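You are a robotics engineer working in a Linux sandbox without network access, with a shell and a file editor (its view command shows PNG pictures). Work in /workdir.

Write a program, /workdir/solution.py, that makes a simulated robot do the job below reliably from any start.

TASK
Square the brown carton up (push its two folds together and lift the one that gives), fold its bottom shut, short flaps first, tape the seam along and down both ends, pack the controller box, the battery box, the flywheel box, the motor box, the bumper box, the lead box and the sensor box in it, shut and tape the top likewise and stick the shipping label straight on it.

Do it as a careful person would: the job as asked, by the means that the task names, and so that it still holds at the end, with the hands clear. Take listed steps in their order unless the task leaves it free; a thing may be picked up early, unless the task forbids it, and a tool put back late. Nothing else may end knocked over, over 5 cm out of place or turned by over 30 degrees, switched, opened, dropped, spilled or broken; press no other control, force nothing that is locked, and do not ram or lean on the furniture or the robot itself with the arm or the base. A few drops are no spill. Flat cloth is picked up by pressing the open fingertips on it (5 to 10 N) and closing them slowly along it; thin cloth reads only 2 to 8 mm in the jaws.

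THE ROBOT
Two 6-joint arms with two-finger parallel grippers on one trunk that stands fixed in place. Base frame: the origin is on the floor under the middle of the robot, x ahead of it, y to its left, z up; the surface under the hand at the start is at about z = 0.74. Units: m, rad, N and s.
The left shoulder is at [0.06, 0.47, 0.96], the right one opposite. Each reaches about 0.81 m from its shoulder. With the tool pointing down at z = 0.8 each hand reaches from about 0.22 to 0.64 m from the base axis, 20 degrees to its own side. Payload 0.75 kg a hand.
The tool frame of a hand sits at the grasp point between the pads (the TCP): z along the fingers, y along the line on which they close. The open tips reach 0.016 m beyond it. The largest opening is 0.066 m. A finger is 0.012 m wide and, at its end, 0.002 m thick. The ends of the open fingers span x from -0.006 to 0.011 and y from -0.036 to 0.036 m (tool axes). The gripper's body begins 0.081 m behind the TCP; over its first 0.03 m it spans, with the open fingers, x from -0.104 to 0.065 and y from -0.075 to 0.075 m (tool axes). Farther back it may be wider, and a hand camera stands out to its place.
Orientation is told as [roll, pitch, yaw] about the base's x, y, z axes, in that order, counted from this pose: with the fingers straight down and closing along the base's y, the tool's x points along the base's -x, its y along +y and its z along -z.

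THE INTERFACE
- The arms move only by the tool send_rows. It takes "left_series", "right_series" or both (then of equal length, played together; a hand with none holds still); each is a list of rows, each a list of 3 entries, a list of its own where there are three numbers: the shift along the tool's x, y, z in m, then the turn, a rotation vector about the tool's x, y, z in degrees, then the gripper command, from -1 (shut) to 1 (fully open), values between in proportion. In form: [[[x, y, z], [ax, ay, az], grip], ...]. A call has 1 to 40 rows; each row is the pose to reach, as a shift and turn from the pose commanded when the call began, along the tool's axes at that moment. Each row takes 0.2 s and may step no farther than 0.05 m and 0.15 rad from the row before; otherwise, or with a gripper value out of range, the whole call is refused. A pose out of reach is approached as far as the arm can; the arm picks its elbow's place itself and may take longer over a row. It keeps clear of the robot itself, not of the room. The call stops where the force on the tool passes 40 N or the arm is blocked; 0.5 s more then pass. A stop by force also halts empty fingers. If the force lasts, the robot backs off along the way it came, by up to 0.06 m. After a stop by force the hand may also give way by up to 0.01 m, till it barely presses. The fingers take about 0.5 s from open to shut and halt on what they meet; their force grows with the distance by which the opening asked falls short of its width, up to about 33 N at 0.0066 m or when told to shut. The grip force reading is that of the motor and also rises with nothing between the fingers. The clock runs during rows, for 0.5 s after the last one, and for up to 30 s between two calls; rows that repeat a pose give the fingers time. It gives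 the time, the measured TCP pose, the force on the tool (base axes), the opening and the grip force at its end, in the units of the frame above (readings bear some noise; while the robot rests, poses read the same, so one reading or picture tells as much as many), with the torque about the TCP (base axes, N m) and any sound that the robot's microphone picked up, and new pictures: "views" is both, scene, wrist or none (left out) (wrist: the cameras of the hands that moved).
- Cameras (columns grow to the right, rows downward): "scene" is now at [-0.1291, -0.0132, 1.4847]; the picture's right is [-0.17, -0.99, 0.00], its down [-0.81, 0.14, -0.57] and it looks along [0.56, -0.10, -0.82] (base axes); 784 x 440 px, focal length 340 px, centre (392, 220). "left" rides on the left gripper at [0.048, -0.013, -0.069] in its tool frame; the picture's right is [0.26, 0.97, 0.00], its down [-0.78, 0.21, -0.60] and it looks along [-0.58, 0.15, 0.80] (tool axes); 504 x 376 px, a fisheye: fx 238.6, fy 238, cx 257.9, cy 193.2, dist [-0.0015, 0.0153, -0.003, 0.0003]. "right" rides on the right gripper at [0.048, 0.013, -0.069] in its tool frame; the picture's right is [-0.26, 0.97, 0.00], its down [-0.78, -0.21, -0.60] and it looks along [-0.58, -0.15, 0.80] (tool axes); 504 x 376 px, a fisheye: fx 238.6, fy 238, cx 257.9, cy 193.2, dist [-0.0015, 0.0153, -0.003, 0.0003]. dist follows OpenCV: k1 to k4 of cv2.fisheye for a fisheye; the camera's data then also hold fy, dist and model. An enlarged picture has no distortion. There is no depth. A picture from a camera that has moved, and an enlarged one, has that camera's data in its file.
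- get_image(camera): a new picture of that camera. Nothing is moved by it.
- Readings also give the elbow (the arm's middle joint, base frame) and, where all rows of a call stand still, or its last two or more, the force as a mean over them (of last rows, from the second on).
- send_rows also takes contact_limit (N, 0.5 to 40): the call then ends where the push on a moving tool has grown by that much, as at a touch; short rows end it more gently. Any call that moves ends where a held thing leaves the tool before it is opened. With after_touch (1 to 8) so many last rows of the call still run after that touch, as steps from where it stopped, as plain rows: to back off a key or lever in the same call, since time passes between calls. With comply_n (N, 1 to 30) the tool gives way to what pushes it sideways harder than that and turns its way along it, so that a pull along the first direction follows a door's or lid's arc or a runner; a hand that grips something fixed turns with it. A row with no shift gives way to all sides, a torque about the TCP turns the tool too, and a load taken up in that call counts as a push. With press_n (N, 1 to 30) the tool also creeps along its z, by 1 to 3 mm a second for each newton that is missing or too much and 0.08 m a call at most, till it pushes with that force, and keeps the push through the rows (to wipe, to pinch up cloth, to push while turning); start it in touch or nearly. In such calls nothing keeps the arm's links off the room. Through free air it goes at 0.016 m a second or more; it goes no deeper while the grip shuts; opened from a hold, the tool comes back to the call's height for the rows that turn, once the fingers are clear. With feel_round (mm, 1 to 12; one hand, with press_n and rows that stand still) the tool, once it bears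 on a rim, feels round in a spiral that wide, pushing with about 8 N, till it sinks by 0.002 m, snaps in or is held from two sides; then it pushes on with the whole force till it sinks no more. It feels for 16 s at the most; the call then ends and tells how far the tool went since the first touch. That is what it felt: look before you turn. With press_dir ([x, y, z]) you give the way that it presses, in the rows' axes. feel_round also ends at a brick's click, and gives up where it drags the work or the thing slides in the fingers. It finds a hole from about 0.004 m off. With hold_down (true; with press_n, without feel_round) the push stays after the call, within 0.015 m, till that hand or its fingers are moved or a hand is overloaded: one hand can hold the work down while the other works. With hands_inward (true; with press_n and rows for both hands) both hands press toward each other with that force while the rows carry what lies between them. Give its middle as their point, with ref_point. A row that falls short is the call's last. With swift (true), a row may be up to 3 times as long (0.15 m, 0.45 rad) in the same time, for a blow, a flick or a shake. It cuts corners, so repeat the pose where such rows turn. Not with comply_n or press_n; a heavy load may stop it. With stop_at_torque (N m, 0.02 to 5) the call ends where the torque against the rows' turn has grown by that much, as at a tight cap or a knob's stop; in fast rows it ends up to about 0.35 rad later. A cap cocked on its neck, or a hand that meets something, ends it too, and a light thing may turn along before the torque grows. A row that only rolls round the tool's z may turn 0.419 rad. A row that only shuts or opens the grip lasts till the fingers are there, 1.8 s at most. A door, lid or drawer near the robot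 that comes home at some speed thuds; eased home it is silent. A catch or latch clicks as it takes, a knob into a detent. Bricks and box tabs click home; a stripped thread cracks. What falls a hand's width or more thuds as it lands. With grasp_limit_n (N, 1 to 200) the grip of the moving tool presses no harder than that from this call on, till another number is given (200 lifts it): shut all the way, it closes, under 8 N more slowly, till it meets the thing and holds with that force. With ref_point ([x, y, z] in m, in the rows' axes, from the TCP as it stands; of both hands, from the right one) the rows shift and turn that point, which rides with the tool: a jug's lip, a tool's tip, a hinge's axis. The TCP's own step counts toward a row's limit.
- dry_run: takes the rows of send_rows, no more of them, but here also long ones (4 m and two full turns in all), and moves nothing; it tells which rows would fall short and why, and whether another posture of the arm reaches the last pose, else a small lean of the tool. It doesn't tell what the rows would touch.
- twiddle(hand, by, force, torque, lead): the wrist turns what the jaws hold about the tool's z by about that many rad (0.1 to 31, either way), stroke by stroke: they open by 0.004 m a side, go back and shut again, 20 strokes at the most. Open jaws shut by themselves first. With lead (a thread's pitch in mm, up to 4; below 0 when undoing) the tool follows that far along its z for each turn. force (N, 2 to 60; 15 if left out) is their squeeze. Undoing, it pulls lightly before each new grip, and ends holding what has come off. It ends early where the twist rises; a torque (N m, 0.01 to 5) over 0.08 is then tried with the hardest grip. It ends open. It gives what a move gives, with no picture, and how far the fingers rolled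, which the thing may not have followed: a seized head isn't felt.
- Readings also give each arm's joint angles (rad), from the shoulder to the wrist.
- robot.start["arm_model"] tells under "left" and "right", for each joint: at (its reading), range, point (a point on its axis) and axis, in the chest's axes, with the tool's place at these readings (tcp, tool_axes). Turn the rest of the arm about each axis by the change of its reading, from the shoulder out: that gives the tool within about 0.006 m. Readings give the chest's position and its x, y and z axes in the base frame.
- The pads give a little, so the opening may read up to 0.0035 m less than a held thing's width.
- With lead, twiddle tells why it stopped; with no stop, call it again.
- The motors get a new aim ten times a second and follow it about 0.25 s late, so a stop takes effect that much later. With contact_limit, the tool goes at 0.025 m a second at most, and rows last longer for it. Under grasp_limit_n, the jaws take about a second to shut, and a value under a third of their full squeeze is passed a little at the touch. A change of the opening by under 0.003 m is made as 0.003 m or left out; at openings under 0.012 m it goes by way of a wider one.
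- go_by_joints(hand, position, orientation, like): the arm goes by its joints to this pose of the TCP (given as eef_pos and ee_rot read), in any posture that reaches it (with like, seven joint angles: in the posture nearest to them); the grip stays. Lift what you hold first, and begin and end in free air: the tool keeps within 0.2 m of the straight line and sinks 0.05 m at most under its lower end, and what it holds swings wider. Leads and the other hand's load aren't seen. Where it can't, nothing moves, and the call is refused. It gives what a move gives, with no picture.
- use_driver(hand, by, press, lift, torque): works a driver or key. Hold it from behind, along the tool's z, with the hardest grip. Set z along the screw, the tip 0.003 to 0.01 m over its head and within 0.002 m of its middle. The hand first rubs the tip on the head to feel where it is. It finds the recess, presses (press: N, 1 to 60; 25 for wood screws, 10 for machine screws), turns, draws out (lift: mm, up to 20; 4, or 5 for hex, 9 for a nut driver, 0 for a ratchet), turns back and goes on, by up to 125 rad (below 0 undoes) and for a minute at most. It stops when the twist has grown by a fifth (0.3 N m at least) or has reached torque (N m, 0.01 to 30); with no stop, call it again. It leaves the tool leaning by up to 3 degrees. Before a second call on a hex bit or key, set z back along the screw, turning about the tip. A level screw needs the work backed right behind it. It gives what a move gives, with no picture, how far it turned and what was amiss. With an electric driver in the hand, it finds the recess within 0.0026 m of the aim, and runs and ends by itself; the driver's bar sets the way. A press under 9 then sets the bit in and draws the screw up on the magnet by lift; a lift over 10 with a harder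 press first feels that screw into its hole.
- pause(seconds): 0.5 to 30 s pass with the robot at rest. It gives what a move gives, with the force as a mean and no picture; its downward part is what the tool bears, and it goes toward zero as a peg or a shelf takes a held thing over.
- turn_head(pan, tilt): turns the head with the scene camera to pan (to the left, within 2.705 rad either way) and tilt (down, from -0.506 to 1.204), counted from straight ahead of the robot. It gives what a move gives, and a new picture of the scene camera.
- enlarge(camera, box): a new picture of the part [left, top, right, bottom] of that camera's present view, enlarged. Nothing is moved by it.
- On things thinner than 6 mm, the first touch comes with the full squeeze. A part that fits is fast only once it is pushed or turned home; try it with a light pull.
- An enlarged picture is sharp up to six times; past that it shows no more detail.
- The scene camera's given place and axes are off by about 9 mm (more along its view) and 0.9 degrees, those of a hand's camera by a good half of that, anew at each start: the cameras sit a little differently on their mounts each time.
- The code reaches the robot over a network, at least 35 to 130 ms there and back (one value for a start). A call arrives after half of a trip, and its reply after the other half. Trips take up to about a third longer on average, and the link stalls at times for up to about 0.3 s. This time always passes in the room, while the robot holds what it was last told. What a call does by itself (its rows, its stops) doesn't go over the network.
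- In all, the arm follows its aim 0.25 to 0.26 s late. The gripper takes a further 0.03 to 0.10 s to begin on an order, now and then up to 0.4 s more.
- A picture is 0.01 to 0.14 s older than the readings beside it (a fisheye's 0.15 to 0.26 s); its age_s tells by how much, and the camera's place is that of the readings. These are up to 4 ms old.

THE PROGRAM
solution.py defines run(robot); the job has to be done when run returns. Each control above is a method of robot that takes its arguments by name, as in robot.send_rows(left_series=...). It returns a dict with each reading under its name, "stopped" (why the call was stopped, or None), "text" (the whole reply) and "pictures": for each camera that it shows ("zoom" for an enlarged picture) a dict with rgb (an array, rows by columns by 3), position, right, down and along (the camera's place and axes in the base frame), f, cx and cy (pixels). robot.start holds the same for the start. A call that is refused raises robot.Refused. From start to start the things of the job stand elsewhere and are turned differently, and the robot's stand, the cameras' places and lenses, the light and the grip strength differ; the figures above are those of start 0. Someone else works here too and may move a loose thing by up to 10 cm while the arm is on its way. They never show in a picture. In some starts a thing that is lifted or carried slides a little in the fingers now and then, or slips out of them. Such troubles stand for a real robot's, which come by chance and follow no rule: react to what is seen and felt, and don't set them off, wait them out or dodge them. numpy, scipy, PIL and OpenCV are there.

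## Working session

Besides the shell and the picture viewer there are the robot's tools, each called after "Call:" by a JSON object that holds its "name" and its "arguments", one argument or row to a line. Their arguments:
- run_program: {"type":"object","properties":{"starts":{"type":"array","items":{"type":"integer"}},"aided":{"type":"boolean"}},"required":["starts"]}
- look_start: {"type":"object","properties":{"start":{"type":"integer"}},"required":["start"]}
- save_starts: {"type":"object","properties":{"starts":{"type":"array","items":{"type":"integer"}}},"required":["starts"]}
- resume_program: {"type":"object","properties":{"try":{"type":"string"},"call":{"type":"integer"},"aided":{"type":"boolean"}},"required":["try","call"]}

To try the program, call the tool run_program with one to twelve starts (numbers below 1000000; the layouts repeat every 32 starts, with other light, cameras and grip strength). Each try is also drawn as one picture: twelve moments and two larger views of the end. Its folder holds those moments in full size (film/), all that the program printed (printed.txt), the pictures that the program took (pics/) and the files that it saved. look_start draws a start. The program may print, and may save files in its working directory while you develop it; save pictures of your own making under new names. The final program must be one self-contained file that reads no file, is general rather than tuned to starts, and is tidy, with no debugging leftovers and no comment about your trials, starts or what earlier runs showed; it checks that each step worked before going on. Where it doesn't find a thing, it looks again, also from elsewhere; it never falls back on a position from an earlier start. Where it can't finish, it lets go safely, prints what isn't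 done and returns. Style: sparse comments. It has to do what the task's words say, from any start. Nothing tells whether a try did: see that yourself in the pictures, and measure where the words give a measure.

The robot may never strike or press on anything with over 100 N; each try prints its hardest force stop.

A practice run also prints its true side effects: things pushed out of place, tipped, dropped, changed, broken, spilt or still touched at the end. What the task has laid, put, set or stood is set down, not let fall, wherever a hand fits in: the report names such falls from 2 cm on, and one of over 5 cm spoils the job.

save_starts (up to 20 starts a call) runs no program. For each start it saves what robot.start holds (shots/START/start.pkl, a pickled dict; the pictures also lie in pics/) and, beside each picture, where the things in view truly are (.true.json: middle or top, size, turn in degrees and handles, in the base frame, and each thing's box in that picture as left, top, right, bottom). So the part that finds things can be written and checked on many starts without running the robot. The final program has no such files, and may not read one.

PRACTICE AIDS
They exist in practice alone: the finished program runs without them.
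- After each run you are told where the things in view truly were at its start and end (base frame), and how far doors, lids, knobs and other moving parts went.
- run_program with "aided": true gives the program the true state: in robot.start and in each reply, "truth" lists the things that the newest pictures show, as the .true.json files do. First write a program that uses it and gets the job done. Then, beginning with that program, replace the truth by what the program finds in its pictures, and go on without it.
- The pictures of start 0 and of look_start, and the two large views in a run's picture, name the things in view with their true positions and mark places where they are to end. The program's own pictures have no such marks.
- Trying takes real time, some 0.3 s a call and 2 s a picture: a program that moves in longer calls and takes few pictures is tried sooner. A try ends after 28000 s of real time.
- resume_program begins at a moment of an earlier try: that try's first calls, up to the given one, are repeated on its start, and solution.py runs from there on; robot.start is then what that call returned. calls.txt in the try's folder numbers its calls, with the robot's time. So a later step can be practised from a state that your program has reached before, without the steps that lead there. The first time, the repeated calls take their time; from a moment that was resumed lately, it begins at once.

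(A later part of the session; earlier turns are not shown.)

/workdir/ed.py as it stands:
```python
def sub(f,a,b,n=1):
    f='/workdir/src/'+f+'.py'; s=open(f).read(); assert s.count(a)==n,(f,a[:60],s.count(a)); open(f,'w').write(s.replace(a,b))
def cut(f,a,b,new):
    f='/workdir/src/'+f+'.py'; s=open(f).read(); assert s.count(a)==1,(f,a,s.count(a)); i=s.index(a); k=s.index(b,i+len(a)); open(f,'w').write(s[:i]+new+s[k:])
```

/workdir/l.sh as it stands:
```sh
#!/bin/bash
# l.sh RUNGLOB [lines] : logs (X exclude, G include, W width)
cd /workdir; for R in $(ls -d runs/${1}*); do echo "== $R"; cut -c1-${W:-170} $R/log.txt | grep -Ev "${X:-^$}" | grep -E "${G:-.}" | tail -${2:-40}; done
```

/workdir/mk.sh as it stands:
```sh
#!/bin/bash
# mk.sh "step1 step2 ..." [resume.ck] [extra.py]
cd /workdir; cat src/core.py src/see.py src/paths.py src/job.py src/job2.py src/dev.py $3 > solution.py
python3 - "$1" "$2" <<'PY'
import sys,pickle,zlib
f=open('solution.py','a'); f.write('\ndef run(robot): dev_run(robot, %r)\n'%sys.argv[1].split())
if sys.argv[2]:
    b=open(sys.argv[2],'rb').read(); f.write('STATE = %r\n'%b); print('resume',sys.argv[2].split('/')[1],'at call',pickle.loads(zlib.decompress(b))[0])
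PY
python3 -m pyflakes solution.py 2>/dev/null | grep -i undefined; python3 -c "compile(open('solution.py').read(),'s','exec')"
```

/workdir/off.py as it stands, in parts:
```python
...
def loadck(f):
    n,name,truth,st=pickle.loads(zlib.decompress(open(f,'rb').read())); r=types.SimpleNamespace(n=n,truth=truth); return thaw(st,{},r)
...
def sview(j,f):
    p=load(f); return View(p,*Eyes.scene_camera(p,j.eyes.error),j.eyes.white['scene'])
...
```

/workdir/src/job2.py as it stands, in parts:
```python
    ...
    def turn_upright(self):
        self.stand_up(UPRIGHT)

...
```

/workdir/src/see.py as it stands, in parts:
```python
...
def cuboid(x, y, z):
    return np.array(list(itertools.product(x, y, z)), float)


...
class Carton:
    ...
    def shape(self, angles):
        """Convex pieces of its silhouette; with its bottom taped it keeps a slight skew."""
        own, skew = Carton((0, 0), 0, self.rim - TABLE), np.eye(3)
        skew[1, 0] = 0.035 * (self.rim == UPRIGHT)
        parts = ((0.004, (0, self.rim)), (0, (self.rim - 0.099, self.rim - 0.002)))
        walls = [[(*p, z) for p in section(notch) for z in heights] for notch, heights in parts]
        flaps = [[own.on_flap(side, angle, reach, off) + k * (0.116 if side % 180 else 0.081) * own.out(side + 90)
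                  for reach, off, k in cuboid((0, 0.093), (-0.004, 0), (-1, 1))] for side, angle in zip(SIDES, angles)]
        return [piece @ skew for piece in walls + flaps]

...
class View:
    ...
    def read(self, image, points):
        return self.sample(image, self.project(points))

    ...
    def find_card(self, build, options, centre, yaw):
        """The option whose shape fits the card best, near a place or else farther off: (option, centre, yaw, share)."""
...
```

```bash
cd /workdir && python3 - <<'E'
from ed import *
sub('see','cuboid((0, 0.093), (-0.004, 0), (-1, 1))','cuboid((0, 0.082), (-0.004, 0), (-1, 1))')
E
grep -n "CK turn_upright" -B3 -A8 runs/109_start7/log.txt | grep carton | cut -c1-120; cat > /tmp/c7.py <<'E'
exec(open('/workdir/off.py').read())
import glob
num=lambda f:int(f.split('/')[-1].split('_')[0]); run='109_start7'
calls=[l.split() for l in open(f'runs/{run}/calls.txt') if l[0].isdigit()]
enl=[int(c[0]) for c in calls if 'enlarge' in c]; fs=sorted(glob.glob(f'runs/{run}/pics/*_zoom.png'),key=num)
j=loadck(f'runs/{run}/turn_upright.ck'); n=j.rig.robot.n; i=next(i for i,c in enumerate(enl) if c>n); c=j.carton
for f in fs[i:i+7]:
    v=sview(j,f); v.brink=j.eyes.brink; print(f[-13:],v.find_card(c.shape,[(0,0,0,0)],c.centre,c.axis)[1:])
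E
python3 /tmp/c7.py; ./mk.sh "$(cat ALL)" runs/114_start14/stand_up.ck;  grep -c . runs/114_start9/calls.txt
```

```text
182-   carton [ 0.396 -0.05 ] 102 (0, 0, 0, 0) share 0.75 err [14. -2.] -3 tilt None bb90 bw88 fb90 lb90 lw92 rb92 rw92
183-   carton [ 0.397 -0.051] 102 (0, 0, 0, 0) share 0.80 err [15. -3.] -3 tilt None bb90 bw88 fb90 lb90 lw92 rb92 rw92
186-   carton [ 0.378 -0.008] 119 (0, 0, 0, 0) share 0.75 err [14. -1.] -3 tilt None bb90 bw88 fb90 lb90 lw92 rb92 rw92
/543_zoom.png (array([ 0.391, -0.052,  0.74 ]), np.float64(104.82945136090717), np.float64(0.9459465370561068))
/546_zoom.png (array([ 0.393, -0.051,  0.74 ]), np.float64(104.5639303746949), np.float64(0.9300369339767743))
/555_zoom.png (array([ 0.374, -0.01 ,  0.74 ]), np.float64(121.51111507082597), np.float64(0.970322656060988))
/567_zoom.png (array([ 0.374, -0.01 ,  0.74 ]), np.float64(121.48075317572696), np.float64(0.9593930417134401))
/575_zoom.png (array([ 0.374, -0.01 ,  0.74 ]), np.float64(121.49353023215775), np.float64(0.9797254209000005))
/576_zoom.png (array([ 0.371, -0.009,  0.74 ]), np.float64(122.87609302068795), np.float64(0.4472968330531593))
/590_zoom.png (array([ 0.374, -0.01 ,  0.74 ]), np.float64(120.88983211917729), np.float64(0.8348671288036327))
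resume 114_start14 at call 218
1021
```

Call:
{"name": "resume_program", "arguments": {
  "try": "114_start14",
  "call": 218,
  "aided": true
}}

```text
start 14: the program ran to its end; ended at 1968 s after 784 calls; force stops 0; side effects: none; picture: runs/115_start14/film.png
truly, at the start (base frame, m): brown carton middle [0.344, -0.066, 0.742], turned -82.0 degrees; controller box middle [0.47, 0.224, 0.752], turned 98.0 degrees; brown carton inside top [0.3, -0.072, 0.828], turned -82.0 degrees; battery box middle [0.416, 0.322, 0.756], turned -162.0 degrees; flywheel box middle [0.523, 0.024, 0.75], turned 83.0 degrees; motor box middle [0.339, 0.158, 0.759], turned 9.0 degrees; bumper box middle [0.587, 0.307, 0.754], turned -113.0 degrees; lead box middle [0.552, 0.134, 0.753], turned -170.0 degrees; sensor box middle [0.289, 0.304, 0.751], turned -79.0 degrees; shipping label middle [0.734, -0.302, 0.815], turned -80.0 degrees; brown carton left bottom flap middle [0.25, -0.043, 0.749], turned to 0.0 degrees (shut 90.0, open 0.0); brown carton left wall middle [0.339, -0.031, 0.749], turned to 2.0 degrees (shut 90.0, open 0.0); brown carton front bottom flap middle [0.251, -0.078, 0.742], turned to 0.0 degrees (shut 90.0, open 0.0); brown carton left top flap middle [0.428, -0.019, 0.749], turned to 0.0 degrees (shut 90.0, open 0.0); brown carton front top flap middle [0.437, -0.053, 0.742], turned to 0.0 degrees (shut 90.0, open 0.0); brown carton back bottom flap middle [0.274, -0.247, 0.752], turned to 0.0 degrees (shut 90.0, open 0.0)
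truly, at the end (base frame, m): brown carton middle [0.453, 0.005, 0.792], turned -64.0 degrees; controller box middle [0.341, 0.036, 0.759], turned 116.0 degrees; brown carton inside top [0.375, -0.032, 0.748], turned -64.0 degrees; battery box middle [0.343, 0.03, 0.787], turned 116.0 degrees; flywheel box middle [0.374, -0.033, 0.753], turned -154.0 degrees; motor box middle [0.374, -0.035, 0.782], turned 115.0 degrees; bumper box middle [0.407, -0.1, 0.761], turned 117.0 degrees; lead box middle [0.404, -0.097, 0.788], turned -65.0 degrees; sensor box middle [0.374, -0.034, 0.812], turned -155.0 degrees; shipping label middle [0.409, -0.011, 0.845], turned 25.0 degrees; red tape gun middle [0.441, -0.504, 0.769], turned 24.0 degrees
truly, parts that move: brown carton left bottom flap turns from 90 (shut) to 0 (open) degrees: 0 at the start, -0.1 to 149.8 on the way, 89.7 at the end; brown carton left wall turns from 90 (shut) to 0 (open) degrees: 2 at the start, 2 to 135 on the way, 92 at the end; brown carton front bottom flap turns from 90 (shut) to 0 (open) degrees: 0 at the start, -0.2 to 90.4 on the way, 90 at the end; brown carton left top flap turns from 90 (shut) to 0 (open) degrees: 0 at the start, -1.1 to 108.3 on the way, 89.9 at the end; brown carton front top flap turns from 90 (shut) to 0 (open) degrees: 0 at the start, -0.7 to 90.3 on the way, 90.2 at the end; brown carton back bottom flap turns from 90 (shut) to 0 (open) degrees: 0 at the start, -0.6 to 90.3 on the way, 90 at the end; brown carton back wall turns from 90 (shut) to 0 (open) degrees: 178 at the start, 45 to 178 on the way, 88 at the end; brown carton back top flap turns from 90 (shut) to 0 (open) degrees: 0 at the start, -0.6 to 90.3 on the way, 89.9 at the end
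```

```bash
cd /workdir && W=150 G='FAIL|STOP|DONE|fallen|right_gun|^tail|all_card|^heights|roll_tape' ./l.sh 115 30; ./mk.sh "$(cat ALL)" runs/114_start9/pack.ck
```

```text
== runs/115_start14
heights [0.008 0.008]
   #312 send_rows STOP stopped in row 36 (right hand): the held thing left the tool; the commanded pose is now the measured one
   fallen [(0.32, (270, 20)), (0.55, (0, 0)), (0.58, (0, 0))]
fallen gun [ 0.457 -0.61 ] 43 (0, 0, 0.029) [([0.502, -0.525, 0.769], 30.0, 0)]
   all_card 1.0
   all_card 1.0
   all_card 1.0
heights [0.006 0.007]
   all_card 1.0
   all_card 1.0
   all_card 1.0
DONE
resume 114_start9 at call 683
```

Call:
{"name": "resume_program", "arguments": {
  "try": "114_start9",
  "call": 683,
  "aided": true
}}

```text
start 9: the program ran to its end; ended at 2000 s after 314 calls; force stops 1, the hardest at 40 N; side effects: none; picture: runs/116_start9/film.png
truly, at the start (base frame, m): brown carton middle [0.319, 0.164, 0.742], turned -85.0 degrees; controller box middle [0.518, 0.5, 0.752], turned 121.0 degrees; brown carton inside top [0.274, 0.159, 0.828], turned -85.0 degrees; battery box middle [0.389, 0.356, 0.756], turned 129.0 degrees; flywheel box middle [0.526, 0.343, 0.75], turned -22.0 degrees; motor box middle [0.411, 0.508, 0.759], turned -99.0 degrees; bumper box middle [0.552, 0.252, 0.754], turned 54.0 degrees; lead box middle [0.531, 0.135, 0.753], turned -45.0 degrees; sensor box middle [0.287, 0.433, 0.751], turned 73.0 degrees; shipping label middle [0.706, -0.189, 0.815], turned -83.0 degrees; brown carton back bottom flap middle [0.241, -0.014, 0.752], turned to 0.0 degrees (shut 90.0, open 0.0); brown carton back wall middle [0.335, -0.005, 0.752], turned to 178.0 degrees (shut 90.0, open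 0.0); brown carton front bottom flap middle [0.225, 0.155, 0.742], turned to 0.0 degrees (shut 90.0, open 0.0); brown carton back top flap middle [0.428, 0.003, 0.752], turned to 0.0 degrees (shut 90.0, open 0.0); brown carton left bottom flap middle [0.226, 0.19, 0.749], turned to 0.0 degrees (shut 90.0, open 0.0); brown carton left wall middle [0.315, 0.199, 0.749], turned to 2.0 degrees (shut 90.0, open 0.0)
truly, at the end (base frame, m): brown carton middle [0.446, 0.007, 0.792], turned -61.0 degrees; controller box middle [0.329, 0.03, 0.759], turned 118.0 degrees; brown carton inside top [0.37, -0.035, 0.748], turned -61.0 degrees; battery box middle [0.33, 0.027, 0.787], turned -61.0 degrees; flywheel box middle [0.366, -0.035, 0.753], turned 119.0 degrees; motor box middle [0.366, -0.037, 0.782], turned -60.0 degrees; bumper box middle [0.403, -0.099, 0.761], turned -61.0 degrees; sensor box middle [0.368, -0.038, 0.812], turned -150.0 degrees; shipping label middle [0.399, -0.013, 0.845], turned 29.0 degrees; red tape gun middle [0.46, -0.333, 0.769], turned -12.0 degrees
truly, parts that move: brown carton back bottom flap turns from 90 (shut) to 0 (open) degrees: 0 at the start, -0.1 to 90.4 on the way, 90 at the end; brown carton back wall turns from 90 (shut) to 0 (open) degrees: 178 at the start, 45 to 178 on the way, 88.2 at the end; brown carton front bottom flap turns from 90 (shut) to 0 (open) degrees: 0 at the start, 0 to 90.4 on the way, 90 at the end; brown carton back top flap turns from 90 (shut) to 0 (open) degrees: 0 at the start, -0.8 to 90.3 on the way, 90.1 at the end; brown carton left bottom flap turns from 90 (shut) to 0 (open) degrees: 0 at the start, -1.8 to 153.9 on the way, 89.7 at the end; brown carton left wall turns from 90 (shut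) to 0 (open) degrees: 2 at the start, 2 to 135 on the way, 91.8 at the end; brown carton left top flap turns from 90 (shut) to 0 (open) degrees: 0 at the start, -0.5 to 103.9 on the way, 89.9 at the end; brown carton front top flap turns from 90 (shut) to 0 (open) degrees: 0 at the start, 0 to 90.3 on the way, 90.2 at the end
```

```bash
cd /workdir && W=150 G='FAIL|STOP|DONE|fallen|right_gun|^tail|all_card|^heights|roll_tape|flap 90' ./l.sh 116 30; ./mk.sh "$(cat ALL)"
```

```text
== runs/116_start9
  flap 90 lead {'left': 23} 0.6 90.0
  flap 90 lead {'right': 8} 83.0 90.3
heights [0.007 0.006]
   all_card 1.0
   all_card 1.0
   all_card 1.0
DONE
```

Call:
{"name": "run_program", "arguments": {
  "starts": [15,0,2,6,33,35],
  "aided": true
}}

```text
start 15: the program ran to its end; ended at 1111 s after 525 calls; force stops 3, the hardest at 42 N; side effects: none; picture: runs/117_start15/film.png
truly, at the start (base frame, m): brown carton middle [0.417, -0.005, 0.742], turned -90.0 degrees; controller box middle [0.618, 0.073, 0.752], turned 86.0 degrees; brown carton inside top [0.372, -0.005, 0.828], turned -90.0 degrees; battery box middle [0.416, 0.372, 0.756], turned -53.0 degrees; flywheel box middle [0.635, 0.187, 0.75], turned 124.0 degrees; motor box middle [0.302, 0.339, 0.759], turned 85.0 degrees; bumper box middle [0.543, 0.321, 0.754], turned 68.0 degrees; lead box middle [0.624, -0.093, 0.753], turned 159.0 degrees; sensor box middle [0.314, 0.257, 0.751], turned 73.0 degrees; shipping label middle [0.667, -0.29, 0.815], turned -90.0 degrees; brown carton front bottom flap middle [0.323, -0.005, 0.742], turned to 0.0 degrees (shut 90.0, open 0.0); brown carton left bottom flap middle [0.327, 0.03, 0.749], turned to 0.0 degrees (shut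 90.0, open 0.0); brown carton back bottom flap middle [0.323, -0.175, 0.752], turned to 0.0 degrees (shut 90.0, open 0.0); brown carton left wall middle [0.417, 0.03, 0.749], turned to 2.0 degrees (shut 90.0, open 0.0); brown carton back wall middle [0.417, -0.175, 0.752], turned to 178.0 degrees (shut 90.0, open 0.0); brown carton front top flap middle [0.511, -0.005, 0.742], turned to 0.0 degrees (shut 90.0, open 0.0)
truly, at the end (base frame, m): brown carton middle [0.406, 0.258, 0.875], turned -38.0 degrees; brown carton inside top [0.455, 0.32, 0.931], turned -38.0 degrees; flywheel box middle [0.635, 0.187, 0.75], turned 124.0 degrees; motor box middle [0.296, 0.339, 0.759], turned 88.0 degrees; bumper box middle [0.543, 0.321, 0.754], turned 68.0 degrees; lead box middle [0.32, 0.484, 0.753], turned -179.0 degrees; sensor box middle [0.314, 0.257, 0.751], turned 73.0 degrees; shipping label middle [0.667, -0.29, 0.815], turned -90.0 degrees; brown carton left bottom flap middle [0.392, 0.368, 0.943], turned to 76.8 degrees (shut 90.0, open 0.0); brown carton left wall middle [0.364, 0.401, 0.887], turned to 89.6 degrees (shut 90.0, open 0.0); brown carton back bottom flap middle [0.504, 0.38, 0.992], turned to 3.1 degrees (shut 90.0, open 0.0); brown carton back wall middle [0.514, 0.392, 0.9], turned to 90.4 degrees (shut 90.0, open 0.0); brown carton left top flap middle [0.372, 0.41, 0.798], turned to 0.3 degrees (shut 90.0, open 0.0); brown carton front bottom flap middle [0.398, 0.248, 0.968], turned to 0.7 degrees (shut 90.0, open 0.0); brown carton back top flap middle [0.521, 0.401, 0.807], turned to 1.5 degrees (shut 90.0, open 0.0); brown carton right bottom flap middle [0.518, 0.271, 0.932], turned to 92.8 degrees (shut 90.0, open 0.0)
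truly, parts that move: brown carton front bottom flap turns from 90 (shut) to 0 (open) degrees: 0 at the start, -1.3 to 9.6 on the way, 0.7 at the end; brown carton left bottom flap turns from 90 (shut) to 0 (open) degrees: 0 at the start, -0.6 to 128.4 on the way, 76.8 at the end; brown carton back bottom flap turns from 90 (shut) to 0 (open) degrees: 0 at the start, -0.8 to 16.9 on the way, 3.1 at the end; brown carton left wall turns from 90 (shut) to 0 (open) degrees: 2 at the start, 2 to 93.7 on the way, 89.6 at the end; brown carton back wall turns from 90 (shut) to 0 (open) degrees: 178 at the start, 45 to 178 on the way, 90.4 at the end; brown carton front top flap turns from 90 (shut) to 0 (open) degrees: 0 at the start, -0.1 to 1.2 on the way, 0.3 at the end; brown carton left top flap turns from 90 (shut) to 0 (open) degrees: 0 at the start, 0 to 0.3 on the way, 0.3 at the end; brown carton right bottom flap turns from 90 (shut) to 0 (open) degrees: -0 at the start, -1.4 to 153.8 on the way, 92.8 at the end

start 0: the program ran to its end; ended at 2175 s after 1125 calls; force stops 0; side effects: none; picture: runs/117_start0/film.png
truly, at the start (base frame, m): controller box middle [0.504, 0.351, 0.752], turned -90.0 degrees; brown carton inside top [0.357, -0.026, 0.828], turned -94.0 degrees; battery box middle [0.346, 0.275, 0.756], turned 169.0 degrees; flywheel box middle [0.573, -0.086, 0.75], turned 89.0 degrees; motor box middle [0.469, 0.225, 0.759], turned -131.0 degrees; bumper box middle [0.613, 0.326, 0.754], turned -10.0 degrees; lead box middle [0.589, -0.2, 0.753], turned 131.0 degrees; sensor box middle [0.63, 0.07, 0.751], turned 156.0 degrees; shipping label middle [0.682, -0.331, 0.815], turned -88.0 degrees; brown carton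 front bottom flap middle [0.308, -0.022, 0.742], turned to 0.0 degrees (shut 90.0, open 0.0); brown carton back bottom flap middle [0.295, -0.191, 0.752], turned to 0.0 degrees (shut 90.0, open 0.0); brown carton left bottom flap middle [0.315, 0.013, 0.749], turned to 0.0 degrees (shut 90.0, open 0.0); brown carton back wall middle [0.388, -0.199, 0.752], turned to 178.0 degrees (shut 90.0, open 0.0); brown carton left wall middle [0.404, 0.006, 0.749], turned to 2.0 degrees (shut 90.0, open 0.0); brown carton left top flap middle [0.494, -0.001, 0.749], turned to 0.0 degrees (shut 90.0, open 0.0); brown carton front top flap middle [0.495, -0.037, 0.742], turned to 0.0 degrees (shut 90.0, open 0.0)
truly, at the end (base frame, m): brown carton middle [0.448, 0.005, 0.792], turned -63.0 degrees; controller box middle [0.335, 0.033, 0.759], turned 117.0 degrees; brown carton inside top [0.371, -0.035, 0.748], turned -63.0 degrees; battery box middle [0.335, 0.032, 0.787], turned -62.0 degrees; flywheel box middle [0.37, -0.036, 0.753], turned 118.0 degrees; motor box middle [0.373, -0.039, 0.782], turned -62.0 degrees; bumper box middle [0.406, -0.102, 0.761], turned -62.0 degrees; lead box middle [0.406, -0.102, 0.788], turned -63.0 degrees; sensor box middle [0.374, -0.037, 0.812], turned 28.0 degrees; shipping label middle [0.403, -0.012, 0.845], turned 28.0 degrees; red tape gun middle [0.459, -0.43, 0.769], turned -12.0 degrees
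truly, parts that move: brown carton front bottom flap turns from 90 (shut) to 0 (open) degrees: 0 at the start, 0 to 90.4 on the way, 90 at the end; brown carton back bottom flap turns from 90 (shut) to 0 (open) degrees: 0 at the start, 0 to 90.4 on the way, 90 at the end; brown carton left bottom flap turns from 90 (shut) to 0 (open) degrees: 0 at the start, -0.3 to 153.6 on the way, 89.7 at the end; brown carton back wall turns from 90 (shut) to 0 (open) degrees: 178 at the start, 45 to 178 on the way, 88 at the end; brown carton left wall turns from 90 (shut) to 0 (open) degrees: 2 at the start, 2 to 93.9 on the way, 92 at the end; brown carton left top flap turns from 90 (shut) to 0 (open) degrees: 0 at the start, -0.6 to 102.5 on the way, 89.9 at the end; brown carton front top flap turns from 90 (shut) to 0 (open) degrees: 0 at the start, -0.8 to 90.3 on the way, 90.2 at the end; brown carton right bottom flap turns from 90 (shut) to 0 (open) degrees: -0 at the start, -2 to 154.3 on the way, 89.7 at the end

start 2: the program ran to its end; ended at 2036 s after 1025 calls; force stops 0; side effects: none; picture: runs/117_start2/film.png
truly, at the start (base frame, m): brown carton middle [0.376, -0.067, 0.742], turned -92.0 degrees; controller box middle [0.386, 0.13, 0.752], turned 84.0 degrees; brown carton inside top [0.332, -0.066, 0.828], turned -92.0 degrees; battery box middle [0.32, 0.267, 0.756], turned 79.0 degrees; flywheel box middle [0.592, 0.249, 0.75], turned 153.0 degrees; motor box middle [0.303, 0.11, 0.759], turned -119.0 degrees; bumper box middle [0.469, 0.324, 0.754], turned 142.0 degrees; lead box middle [0.539, 0.07, 0.753], turned 148.0 degrees; sensor box middle [0.465, 0.179, 0.751], turned 143.0 degrees; shipping label middle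 [0.675, -0.374, 0.815], turned -58.0 degrees; brown carton left bottom flap middle [0.287, -0.029, 0.749], turned to 0.0 degrees (shut 90.0, open 0.0); brown carton front bottom flap middle [0.282, -0.064, 0.742], turned to 0.0 degrees (shut 90.0, open 0.0); brown carton left wall middle [0.377, -0.032, 0.749], turned to 2.0 degrees (shut 90.0, open 0.0); brown carton back bottom flap middle [0.277, -0.234, 0.752], turned to 0.0 degrees (shut 90.0, open 0.0); brown carton back wall middle [0.371, -0.237, 0.752], turned to 178.0 degrees (shut 90.0, open 0.0); brown carton left top flap middle [0.467, -0.035, 0.749], turned to 0.0 degrees (shut 90.0, open 0.0)
truly, at the end (base frame, m): brown carton middle [0.45, 0.0, 0.792], turned -64.0 degrees; controller box middle [0.336, 0.03, 0.759], turned -65.0 degrees; brown carton inside top [0.372, -0.038, 0.748], turned -64.0 degrees; battery box middle [0.336, 0.029, 0.787], turned -64.0 degrees; flywheel box middle [0.367, -0.038, 0.753], turned -66.0 degrees; motor box middle [0.368, -0.038, 0.782], turned -155.0 degrees; bumper box middle [0.4, -0.106, 0.761], turned -65.0 degrees; lead box middle [0.4, -0.106, 0.788], turned 115.0 degrees; sensor box middle [0.371, -0.041, 0.812], turned 25.0 degrees; shipping label middle [0.409, -0.019, 0.845], turned 25.0 degrees; red tape gun middle [0.434, -0.436, 0.769], turned 11.0 degrees
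truly, parts that move: brown carton left bottom flap turns from 90 (shut) to 0 (open) degrees: 0 at the start, -1 to 154 on the way, 89.7 at the end; brown carton front bottom flap turns from 90 (shut) to 0 (open) degrees: 0 at the start, -0.2 to 90.4 on the way, 90 at the end; brown carton left wall turns from 90 (shut) to 0 (open) degrees: 2 at the start, 2 to 94 on the way, 91.8 at the end; brown carton back bottom flap turns from 90 (shut) to 0 (open) degrees: 0 at the start, 0 to 90.4 on the way, 90 at the end; brown carton back wall turns from 90 (shut) to 0 (open) degrees: 178 at the start, 45 to 178 on the way, 88.2 at the end; brown carton left top flap turns from 90 (shut) to 0 (open) degrees: 0 at the start, 0 to 106.4 on the way, 89.9 at the end; brown carton right bottom flap turns from 90 (shut) to 0 (open) degrees: -0 at the start, -1.5 to 154.4 on the way, 89.7 at the end; brown carton front top flap turns from 90 (shut) to 0 (open) degrees: 0 at the start, 0 to 90.3 on the way, 90.2 at the end

start 6: the program ran to its end; ended at 1564 s after 655 calls; force stops 10, the hardest at 57 N; side effects: none; picture: runs/117_start6/film.png
truly, at the start (base frame, m): brown carton middle [0.44, 0.01, 0.742], turned -97.0 degrees; controller box middle [0.433, 0.253, 0.752], turned -36.0 degrees; brown carton inside top [0.395, 0.016, 0.828], turned -97.0 degrees; battery box middle [0.346, 0.374, 0.756], turned -58.0 degrees; flywheel box middle [0.462, 0.429, 0.75], turned 15.0 degrees; motor box middle [0.335, 0.206, 0.759], turned -43.0 degrees; bumper box middle [0.635, 0.118, 0.754], turned 131.0 degrees; lead box middle [0.552, 0.309, 0.753], turned 155.0 degrees; sensor box middle [0.557, 0.212, 0.751], turned 35.0 degrees; shipping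 label middle [0.72, -0.287, 0.815], turned -95.0 degrees; brown carton back bottom flap middle [0.325, -0.146, 0.752], turned to 0.0 degrees (shut 90.0, open 0.0); brown carton back wall middle [0.418, -0.158, 0.752], turned to 178.0 degrees (shut 90.0, open 0.0); brown carton front bottom flap middle [0.347, 0.022, 0.742], turned to 0.0 degrees (shut 90.0, open 0.0); brown carton left bottom flap middle [0.355, 0.057, 0.749], turned to 0.0 degrees (shut 90.0, open 0.0); brown carton left wall middle [0.444, 0.045, 0.749], turned to 2.0 degrees (shut 90.0, open 0.0); brown carton back top flap middle [0.511, -0.17, 0.752], turned to 0.0 degrees (shut 90.0, open 0.0)
truly, at the end (base frame, m): brown carton middle [0.341, -0.178, 0.876], turned -55.0 degrees; controller box middle [0.433, 0.253, 0.752], turned -36.0 degrees; brown carton inside top [0.412, -0.127, 0.921], turned -55.0 degrees; battery box middle [0.346, 0.374, 0.756], turned -58.0 degrees; flywheel box middle [0.462, 0.429, 0.75], turned 15.0 degrees; motor box middle [0.372, 0.53, 0.759], turned -179.0 degrees; bumper box middle [0.466, 0.535, 0.754], turned 90.0 degrees; lead box middle [0.552, 0.309, 0.753], turned 155.0 degrees; sensor box middle [0.557, 0.212, 0.751], turned 35.0 degrees; shipping label middle [0.72, -0.287, 0.815], turned -95.0 degrees; red tape gun middle [0.495, -0.443, 0.769], turned -20.0 degrees; brown carton front bottom flap middle [0.341, -0.177, 0.97], turned to 0.7 degrees (shut 90.0, open 0.0); brown carton right wall middle [0.484, -0.229, 0.876], turned to 87.7 degrees (shut 90.0, open 0.0); brown carton right bottom flap middle [0.46, -0.193, 0.921], turned to 93.0 degrees (shut 90.0, open 0.0)
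truly, parts that move: brown carton back bottom flap turns from 90 (shut) to 0 (open) degrees: 0 at the start, -0.1 to 8.2 on the way, 1.2 at the end; brown carton back wall turns from 90 (shut) to 0 (open) degrees: 178 at the start, 45 to 178 on the way, 92.3 at the end; brown carton front bottom flap turns from 90 (shut) to 0 (open) degrees: 0 at the start, -1.5 to 4.1 on the way, 0.7 at the end; brown carton left bottom flap turns from 90 (shut) to 0 (open) degrees: 0 at the start, -0.4 to 98.6 on the way, 58 at the end; brown carton left wall turns from 90 (shut) to 0 (open) degrees: 2 at the start, 2 to 96.1 on the way, 87.7 at the end; brown carton back top flap turns from 90 (shut) to 0 (open) degrees: 0 at the start, 0 to 0.4 on the way, 0.2 at the end; brown carton right bottom flap turns from 90 (shut) to 0 (open) degrees: -0 at the start, -0.9 to 154.4 on the way, 93 at the end; brown carton left top flap turns from 90 (shut) to 0 (open) degrees: 0 at the start, 0 to 0.1 on the way, 0 at the end

start 33: the program ran to its end; ended at 2462 s after 1262 calls; force stops 1, the hardest at 46 N; side effects: none; picture: runs/117_start33/film.png
truly, at the start (base frame, m): controller box middle [0.465, 0.075, 0.752], turned -106.0 degrees; brown carton inside top [0.372, -0.105, 0.828], turned -90.0 degrees; battery box middle [0.331, 0.24, 0.756], turned 174.0 degrees; flywheel box middle [0.632, -0.171, 0.75], turned 14.0 degrees; motor box middle [0.287, 0.041, 0.759], turned -163.0 degrees; bumper box middle [0.338, 0.142, 0.754], turned -97.0 degrees; lead box middle [0.565, 0.105, 0.753], turned 107.0 degrees; sensor box middle [0.627, 0.19, 0.751], turned 164.0 degrees; shipping label middle [0.673, -0.392, 0.815], turned -104.0 degrees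; brown carton back wall middle [0.417, -0.275, 0.752], turned to 178.0 degrees (shut 90.0, open 0.0); brown carton back bottom flap middle [0.323, -0.275, 0.752], turned to 0.0 degrees (shut 90.0, open 0.0); brown carton front bottom flap middle [0.323, -0.105, 0.742], turned to 0.0 degrees (shut 90.0, open 0.0); brown carton left wall middle [0.417, -0.07, 0.749], turned to 2.0 degrees (shut 90.0, open 0.0); brown carton left bottom flap middle [0.327, -0.07, 0.749], turned to 0.0 degrees (shut 90.0, open 0.0); brown carton back top flap middle [0.511, -0.275, 0.752], turned to 0.0 degrees (shut 90.0, open 0.0); brown carton front top flap middle [0.511, -0.105, 0.742], turned to 0.0 degrees (shut 90.0, open 0.0)
truly, at the end (base frame, m): brown carton middle [0.455, 0.008, 0.792], turned -64.0 degrees; controller box middle [0.342, 0.038, 0.759], turned -64.0 degrees; brown carton inside top [0.377, -0.03, 0.748], turned -64.0 degrees; battery box middle [0.34, 0.033, 0.787], turned -63.0 degrees; flywheel box middle [0.376, -0.031, 0.753], turned 27.0 degrees; motor box middle [0.375, -0.032, 0.782], turned -155.0 degrees; bumper box middle [0.41, -0.095, 0.761], turned -62.0 degrees; lead box middle [0.41, -0.096, 0.788], turned 120.0 degrees; sensor box middle [0.376, -0.035, 0.812], turned -152.0 degrees; shipping label middle [0.411, -0.007, 0.845], turned 26.0 degrees; red tape gun middle [0.454, -0.473, 0.769], turned 3.0 degrees
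truly, parts that move: brown carton back wall turns from 90 (shut) to 0 (open) degrees: 178 at the start, 45 to 178 on the way, 88 at the end; brown carton back bottom flap turns from 90 (shut) to 0 (open) degrees: 0 at the start, -0.3 to 90.4 on the way, 90 at the end; brown carton front bottom flap turns from 90 (shut) to 0 (open) degrees: 0 at the start, -0.1 to 90.4 on the way, 90 at the end; brown carton left wall turns from 90 (shut) to 0 (open) degrees: 2 at the start, 2 to 95 on the way, 92 at the end; brown carton left bottom flap turns from 90 (shut) to 0 (open) degrees: 0 at the start, -1.5 to 153.7 on the way, 89.7 at the end; brown carton back top flap turns from 90 (shut) to 0 (open) degrees: 0 at the start, -0.9 to 90.3 on the way, 89.9 at the end; brown carton front top flap turns from 90 (shut) to 0 (open) degrees: 0 at the start, -9 to 90.3 on the way, 90.2 at the end; brown carton right bottom flap turns from 90 (shut) to 0 (open) degrees: -0 at the start, -2 to 154.7 on the way, 89.7 at the end

start 35: the program ran to its end; ended at 1877 s after 922 calls; force stops 0; side effects: none; picture: runs/117_start35/film.png
truly, at the start (base frame, m): brown carton middle [0.489, -0.05, 0.742], turned -92.0 degrees; controller box middle [0.505, 0.13, 0.752], turned -101.0 degrees; brown carton inside top [0.444, -0.049, 0.828], turned -92.0 degrees; battery box middle [0.381, 0.266, 0.756], turned 0.0 degrees; flywheel box middle [0.304, 0.369, 0.75], turned 136.0 degrees; motor box middle [0.312, 0.184, 0.759], turned 14.0 degrees; bumper box middle [0.422, 0.351, 0.754], turned 41.0 degrees; lead box middle [0.595, 0.228, 0.753], turned -96.0 degrees; sensor box middle [0.404, 0.164, 0.751], turned 42.0 degrees; shipping label middle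 [0.668, -0.286, 0.815], turned -66.0 degrees; brown carton back bottom flap middle [0.39, -0.217, 0.752], turned to 0.0 degrees (shut 90.0, open 0.0); brown carton front bottom flap middle [0.395, -0.048, 0.742], turned to 0.0 degrees (shut 90.0, open 0.0); brown carton left bottom flap middle [0.4, -0.013, 0.749], turned to 0.0 degrees (shut 90.0, open 0.0); brown carton back wall middle [0.484, -0.22, 0.752], turned to 178.0 degrees (shut 90.0, open 0.0); brown carton left wall middle [0.49, -0.015, 0.749], turned to 2.0 degrees (shut 90.0, open 0.0); brown carton back top flap middle [0.578, -0.222, 0.752], turned to 0.0 degrees (shut 90.0, open 0.0)
truly, at the end (base frame, m): brown carton middle [0.453, 0.0, 0.792], turned -65.0 degrees; controller box middle [0.343, 0.032, 0.759], turned 115.0 degrees; brown carton inside top [0.375, -0.037, 0.748], turned -65.0 degrees; battery box middle [0.344, 0.027, 0.787], turned 116.0 degrees; flywheel box middle [0.374, -0.035, 0.753], turned -155.0 degrees; motor box middle [0.376, -0.035, 0.782], turned 117.0 degrees; bumper box middle [0.403, -0.101, 0.761], turned 114.0 degrees; lead box middle [0.405, -0.101, 0.788], turned -64.0 degrees; sensor box middle [0.375, -0.04, 0.812], turned -154.0 degrees; shipping label middle [0.412, -0.016, 0.845], turned 25.0 degrees; red tape gun middle [0.435, -0.407, 0.769], turned 0.0 degrees
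truly, parts that move: brown carton back bottom flap turns from 90 (shut) to 0 (open) degrees: 0 at the start, -0.4 to 90.3 on the way, 90 at the end; brown carton front bottom flap turns from 90 (shut) to 0 (open) degrees: 0 at the start, 0 to 90.4 on the way, 90 at the end; brown carton left bottom flap turns from 90 (shut) to 0 (open) degrees: 0 at the start, -0.1 to 151.7 on the way, 89.7 at the end; brown carton back wall turns from 90 (shut) to 0 (open) degrees: 178 at the start, 45 to 178 on the way, 88 at the end; brown carton left wall turns from 90 (shut) to 0 (open) degrees: 2 at the start, 2 to 135 on the way, 92 at the end; brown carton back top flap turns from 90 (shut) to 0 (open) degrees: 0 at the start, -0.8 to 90.3 on the way, 90 at the end; brown carton left top flap turns from 90 (shut) to 0 (open) degrees: 0 at the start, -0.8 to 101.6 on the way, 89.9 at the end; brown carton front top flap turns from 90 (shut) to 0 (open) degrees: 0 at the start, -0.5 to 90.3 on the way, 90.2 at the end
```

```bash
cd /workdir && W=150 G='FAIL|STOP|DONE|fallen gun|roll_tape' ./l.sh 117 8
```

```text
== runs/117_start0
FAIL #794 pack:2379>pack_box:2373 Failed('the sensor box cannot be packed')
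DONE
== runs/117_start15
   #223 send_rows STOP stopped in row 36 (left hand): the force on the tool passed its limit at 42 N (the readings are from after the stop); th
   #349 send_rows STOP stopped in row 36 (left hand): the force on the tool passed its limit at 40 N (the readings are from after the stop); th
FAIL #390 tape_bottom:2276>tape_half:2257>close_bottom:2002 Failed('the bottom flaps will not shut')
   #419 pause STOP stopped (left hand): the force on the tool passed its limit at 40 N (the readings are from after the stop); the commande
FAIL #521 tape_bottom:2276>tape_half:2257>close_bottom:1995>see_flaps:1799>see_carton:1792 Failed('the carton is not to be seen')
== runs/117_start2
   #138 send_rows STOP stopped in row 5 (left hand): the held thing left the tool; the commanded pose is now the measured one
   #629 send_rows STOP stopped in row 14 (left hand): the held thing left the tool; the commanded pose is now the measured one
DONE
== runs/117_start33
FAIL #851 pack:2379>pack_box:2373 Failed('the sensor box cannot be packed')
   #957 send_rows STOP stopped in row 1 (right hand): the force on the tool passed its limit at 46 N (the readings are from after the stop); th
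DONE
== runs/117_start35
DONE
== runs/117_start6
   #572 send_rows STOP stopped in row 7 (right hand): the force on the tool passed its limit at 40 N (the readings are from after the stop); th
   #585 send_rows STOP stopped in row 1 (right hand): the force on the tool passed its limit at 57 N (the readings are from after the stop); th
   #597 send_rows STOP stopped in row 7 (right hand): the force on the tool passed its limit at 41 N (the readings are from after the stop); th
   #609 send_rows STOP stopped in row 7 (right hand): the force on the tool passed its limit at 40 N (the readings are from after the stop); th
   #621 send_rows STOP stopped in row 7 (right hand): the force on the tool passed its limit at 41 N (the readings are from after the stop); th
   #633 send_rows STOP stopped in row 7 (right hand): the force on the tool passed its limit at 42 N (the readings are from after the stop); th
   #645 send_rows STOP stopped in row 7 (right hand): the force on the tool passed its limit at 42 N (the readings are from after the stop); th
FAIL #651 tape_bottom:2276>tape_half:2257>close_bottom:1999>bring_to_tape:2051>shove:1902 Failed('the carton cannot be brought to its place')
```

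```bash
cd /workdir && for s in 6 15; do echo == $s; grep -n "CK stand_up" -A26 runs/117_start$s/log.txt | cut -c1-175 | grep -v "gun share" | sed 's/tilt None//; s/back b=[-0-9]*; //' | tail -n +2 | head -19; done; grep -h "^creased" runs/11[47]_*/log.txt | grep " l tip" | cut -c1-100
```

```text
== 6
98-   carton [ 0.393 -0.05 ] 105 (0, 0, 0, 0) share 0.87 err [10. -4.] -2  bw91 lw89 rw89
99-   carton [ 0.393 -0.05 ] 105 (0, 0, 0, 0) share 0.87 err [10. -4.] -2  bw91 lw89 rw89
100-   carton [ 0.393 -0.05 ] 105 (0, 0, 0, 0) share 0.86 err [10. -4.] -2  bw91 lw89 rw89
101-   carton [ 0.393 -0.05 ] 105 (0, 0, 0, 0) share 0.86 err [10. -4.] -2  bw91 lw89 rw89
102-agree 1.87 {'left': (0,), 'right': (0,)}
103-   carton [ 0.393 -0.05 ] 105 (0, 0, 0, 0) share 0.86 err [10. -4.] -2  bw91 lw89 rw89
104-creased #343 t=804 l tip[0.384 0.03  0.923] e[14. -9. 55.] r[-4. -7. -3.] F[ 3. -6. 32.] w0.0
105-creased #343 t=804 r tip[ 0.412 -0.136  0.868] e[-5.  3. -0.] r[-0. -0.  1.] F[-0.  4.  6.] w0.0
106-   T front b=0; left b=94; right b=154
108-station [ 0.415 -0.14   0.74 ] 125.0 1
109-   carton [ 0.392 -0.053] 108 (87, 0, 87, 0) share 0.88 err [ 6. -3.] 0  bw89 lb56 lw91 rb94 rw91
110-   carton [ 0.393 -0.053] 108 (87, 0, 87, 0) share 0.93 err [ 7. -3.] 0  bw89 lb56 lw91 rb94 rw91
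111-drag (0, 0, 1)
112-pinch #355 t=831 r tip[ 0.31  -0.079  0.977] e[1. 0. 0.] r[ 0.  0. -0.] F[1. 2. 3.] w2.6
113-   carton [ 0.416 -0.138] 125 (87, 0, 87, 0) share 0.93 err [ 6. -2.] 0  bw89 lb56 lw91 rb94 rw91
114-   carton [ 0.416 -0.138] 125 (87, 0, 87, 0) share 0.93 err [ 6. -2.] 0  bw89 lb56 lw91 rb94 rw91
115-agree 1.69 {'left': (60, 41), 'right': (0, 41)}
116-   carton [ 0.416 -0.138] 125 (87, 0, 87, 0) share 0.92 err [ 6. -2.] 0  bw89 lb56 lw91 rb94 rw91
117-  flap 0 lead {'left': 0, 'right': 0} 0.2 0.3
== 15
50-   carton [ 0.357 -0.057] 104 (0, 0, 0, 0) share 0.83 err [-0. -5.] -2  bw91 lw89 rw89
51-   carton [ 0.357 -0.057] 104 (0, 0, 0, 0) share 0.84 err [ 0. -5.] -2  bw91 lw89 rw89
52-   carton [ 0.357 -0.057] 104 (0, 0, 0, 0) share 0.84 err [ 0. -5.] -2  bw91 lw89 rw89
53-   carton [ 0.357 -0.057] 104 (0, 0, 0, 0) share 0.82 err [ 0. -5.] -2  bw91 lw89 rw89
54-agree 1.83 {'left': (0,), 'right': (0,)}
55-   carton [ 0.357 -0.057] 104 (0, 0, 0, 0) share 0.83 err [-0. -5.] -2  bw91 lw89 rw89
56-   #223 send_rows STOP stopped in row 36 (left hand): the force on the tool passed its limit at 42 N (the readings are from after the stop); th
57-creased #223 t=473 l tip[0.349 0.017 0.925] e[0. 0. 0.] r[0. 0. 0.] F[ 0. -1.  6.] w0.0
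58-creased #223 t=473 r tip[ 0.376 -0.144  0.873] e[0. 0. 0.] r[0. 0. 0.] F[-1.  0.  0.] w0.0
59-   T front b=0; left b=91; right b=151
61-station [ 0.395 -0.14   0.74 ] 125.0 1
62-   carton [ 0.352 -0.063] 106 (87, 0, 87, 0) share 0.80 err [-6. -2.] 0  bw90 lb49 lw90 rb81 rw90
63-   carton [ 0.353 -0.064] 106 (87, 0, 87, 0) share 0.83 err [-5. -3.] 0  bw90 lb49 lw90 rb81 rw90
64-drag (0, 0, 1)
65-pinch #235 t=500 r tip[ 0.269 -0.087  0.973] e[-0.  1. -4.] r[-0.  0.  0.] F[1. 2. 7.] w2.4
66-   carton [ 0.392 -0.14 ] 126 (87, 0, 87, 0) share 0.89 err [-5. -3.] 0  bw90 lb49 lw90 rb81 rw90
67-   carton [ 0.392 -0.14 ] 126 (87, 0, 87, 0) share 0.88 err [-5. -3.] 0  bw90 lb49 lw90 rb81 rw90
68-agree 1.73 {'left': (45, 49), 'right': (0, 41)}
69-   carton [ 0.392 -0.139] 126 (87, 0, 87, 0) share 0.82 err [-5. -2.] 0  bw90 lb49 lw90 rb81 rw90
creased #276 t=591 l tip[0.333 0.034 0.87 ] e[-1. -1.  2.] r[-0. -0. -0.] F[ 1. -1.  2.] w0.0
creased #340 t=732 l tip[0.333 0.036 0.871] e[-0. -2.  3.] r[-0. -0.  0.] F[ 0. -1.  1.] w0.0
creased #177 t=399 l tip[0.359 0.031 0.873] e[-2. -2.  5.] r[-1.  0. -1.] F[ 0. -1.  2.] w0.0
creased #232 t=486 l tip[0.329 0.033 0.871] e[-2. -1.  2.] r[-0. -0. -0.] F[ 0. -3.  2.] w0.0
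creased #260 t=626 l tip[0.373 0.045 0.871] e[-2. -2.  2.] r[-0. -0.  0.] F[ 1. -4.  6.] w0.0
creased #262 t=554 l tip[0.328 0.031 0.87 ] e[ 0. -4.  1.] r[-1. -1.  0.] F[ 0. -3.  3.] w0.0
creased #216 t=516 l tip[0.327 0.039 0.87 ] e[-1. -3.  1.] r[-0. -0.  0.] F[ 2. -5.  5.] w0.0
creased #257 t=560 l tip[0.331 0.03  0.871] e[ 1. -1.  2.] r[-0. -1. -0.] F[ 0. -2.  4.] w0.0
creased #223 t=473 l tip[0.349 0.017 0.925] e[0. 0. 0.] r[0. 0. 0.] F[ 0. -1.  6.] w0.0
creased #287 t=616 l tip[0.344 0.034 0.924] e[ 12. -16.  58.] r[-6. -6. -4.] F[  3. -12.  30.] w0.0
creased #349 t=743 l tip[0.347 0.028 0.928] e[0. 0. 0.] r[0. 0. 0.] F[-2.  2.  1.] w0.0
creased #419 t=879 l tip[0.345 0.031 0.924] e[ 11. -14.  55.] r[-5. -6. -3.] F[ 0. -2.  4.] w0.0
creased #483 t=1024 l tip[0.341 0.032 0.898] e[ 10. -15.  32.] r[-3. -7. -2.] F[ 2. -4.  2.] w0.0
creased #246 t=534 l tip[0.33  0.031 0.871] e[-1. -2.  3.] r[-0. -0.  0.] F[ 1. -3.  2.] w0.0
creased #283 t=611 l tip[0.331 0.036 0.867] e[ 2.  1. -1.] r[-0. -1. -0.] F[-0. -0.  2.] w0.0
creased #213 t=460 l tip[0.328 0.034 0.872] e[-3. -2.  3.] r[-1. -1. -0.] F[ 1. -1.  2.] w0.0
creased #343 t=804 l tip[0.384 0.03  0.923] e[14. -9. 55.] r[-4. -7. -3.] F[ 3. -6. 32.] w0.0
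creased #402 t=945 l tip[0.384 0.035 0.924] e[ 11. -13.  58.] r[-5. -6. -2.] F[ 3. -8. 27.] w0.0
creased #453 t=1080 l tip[0.38  0.038 0.923] e[ 10. -15.  59.] r[-6. -6. -3.] F[ 2. -9. 33.] w0.0
creased #511 t=1209 l tip[0.392 0.03  0.924] e[ 16. -12.  56.] r[-5. -6. -1.] F[1. 0. 2.] w0.0
```

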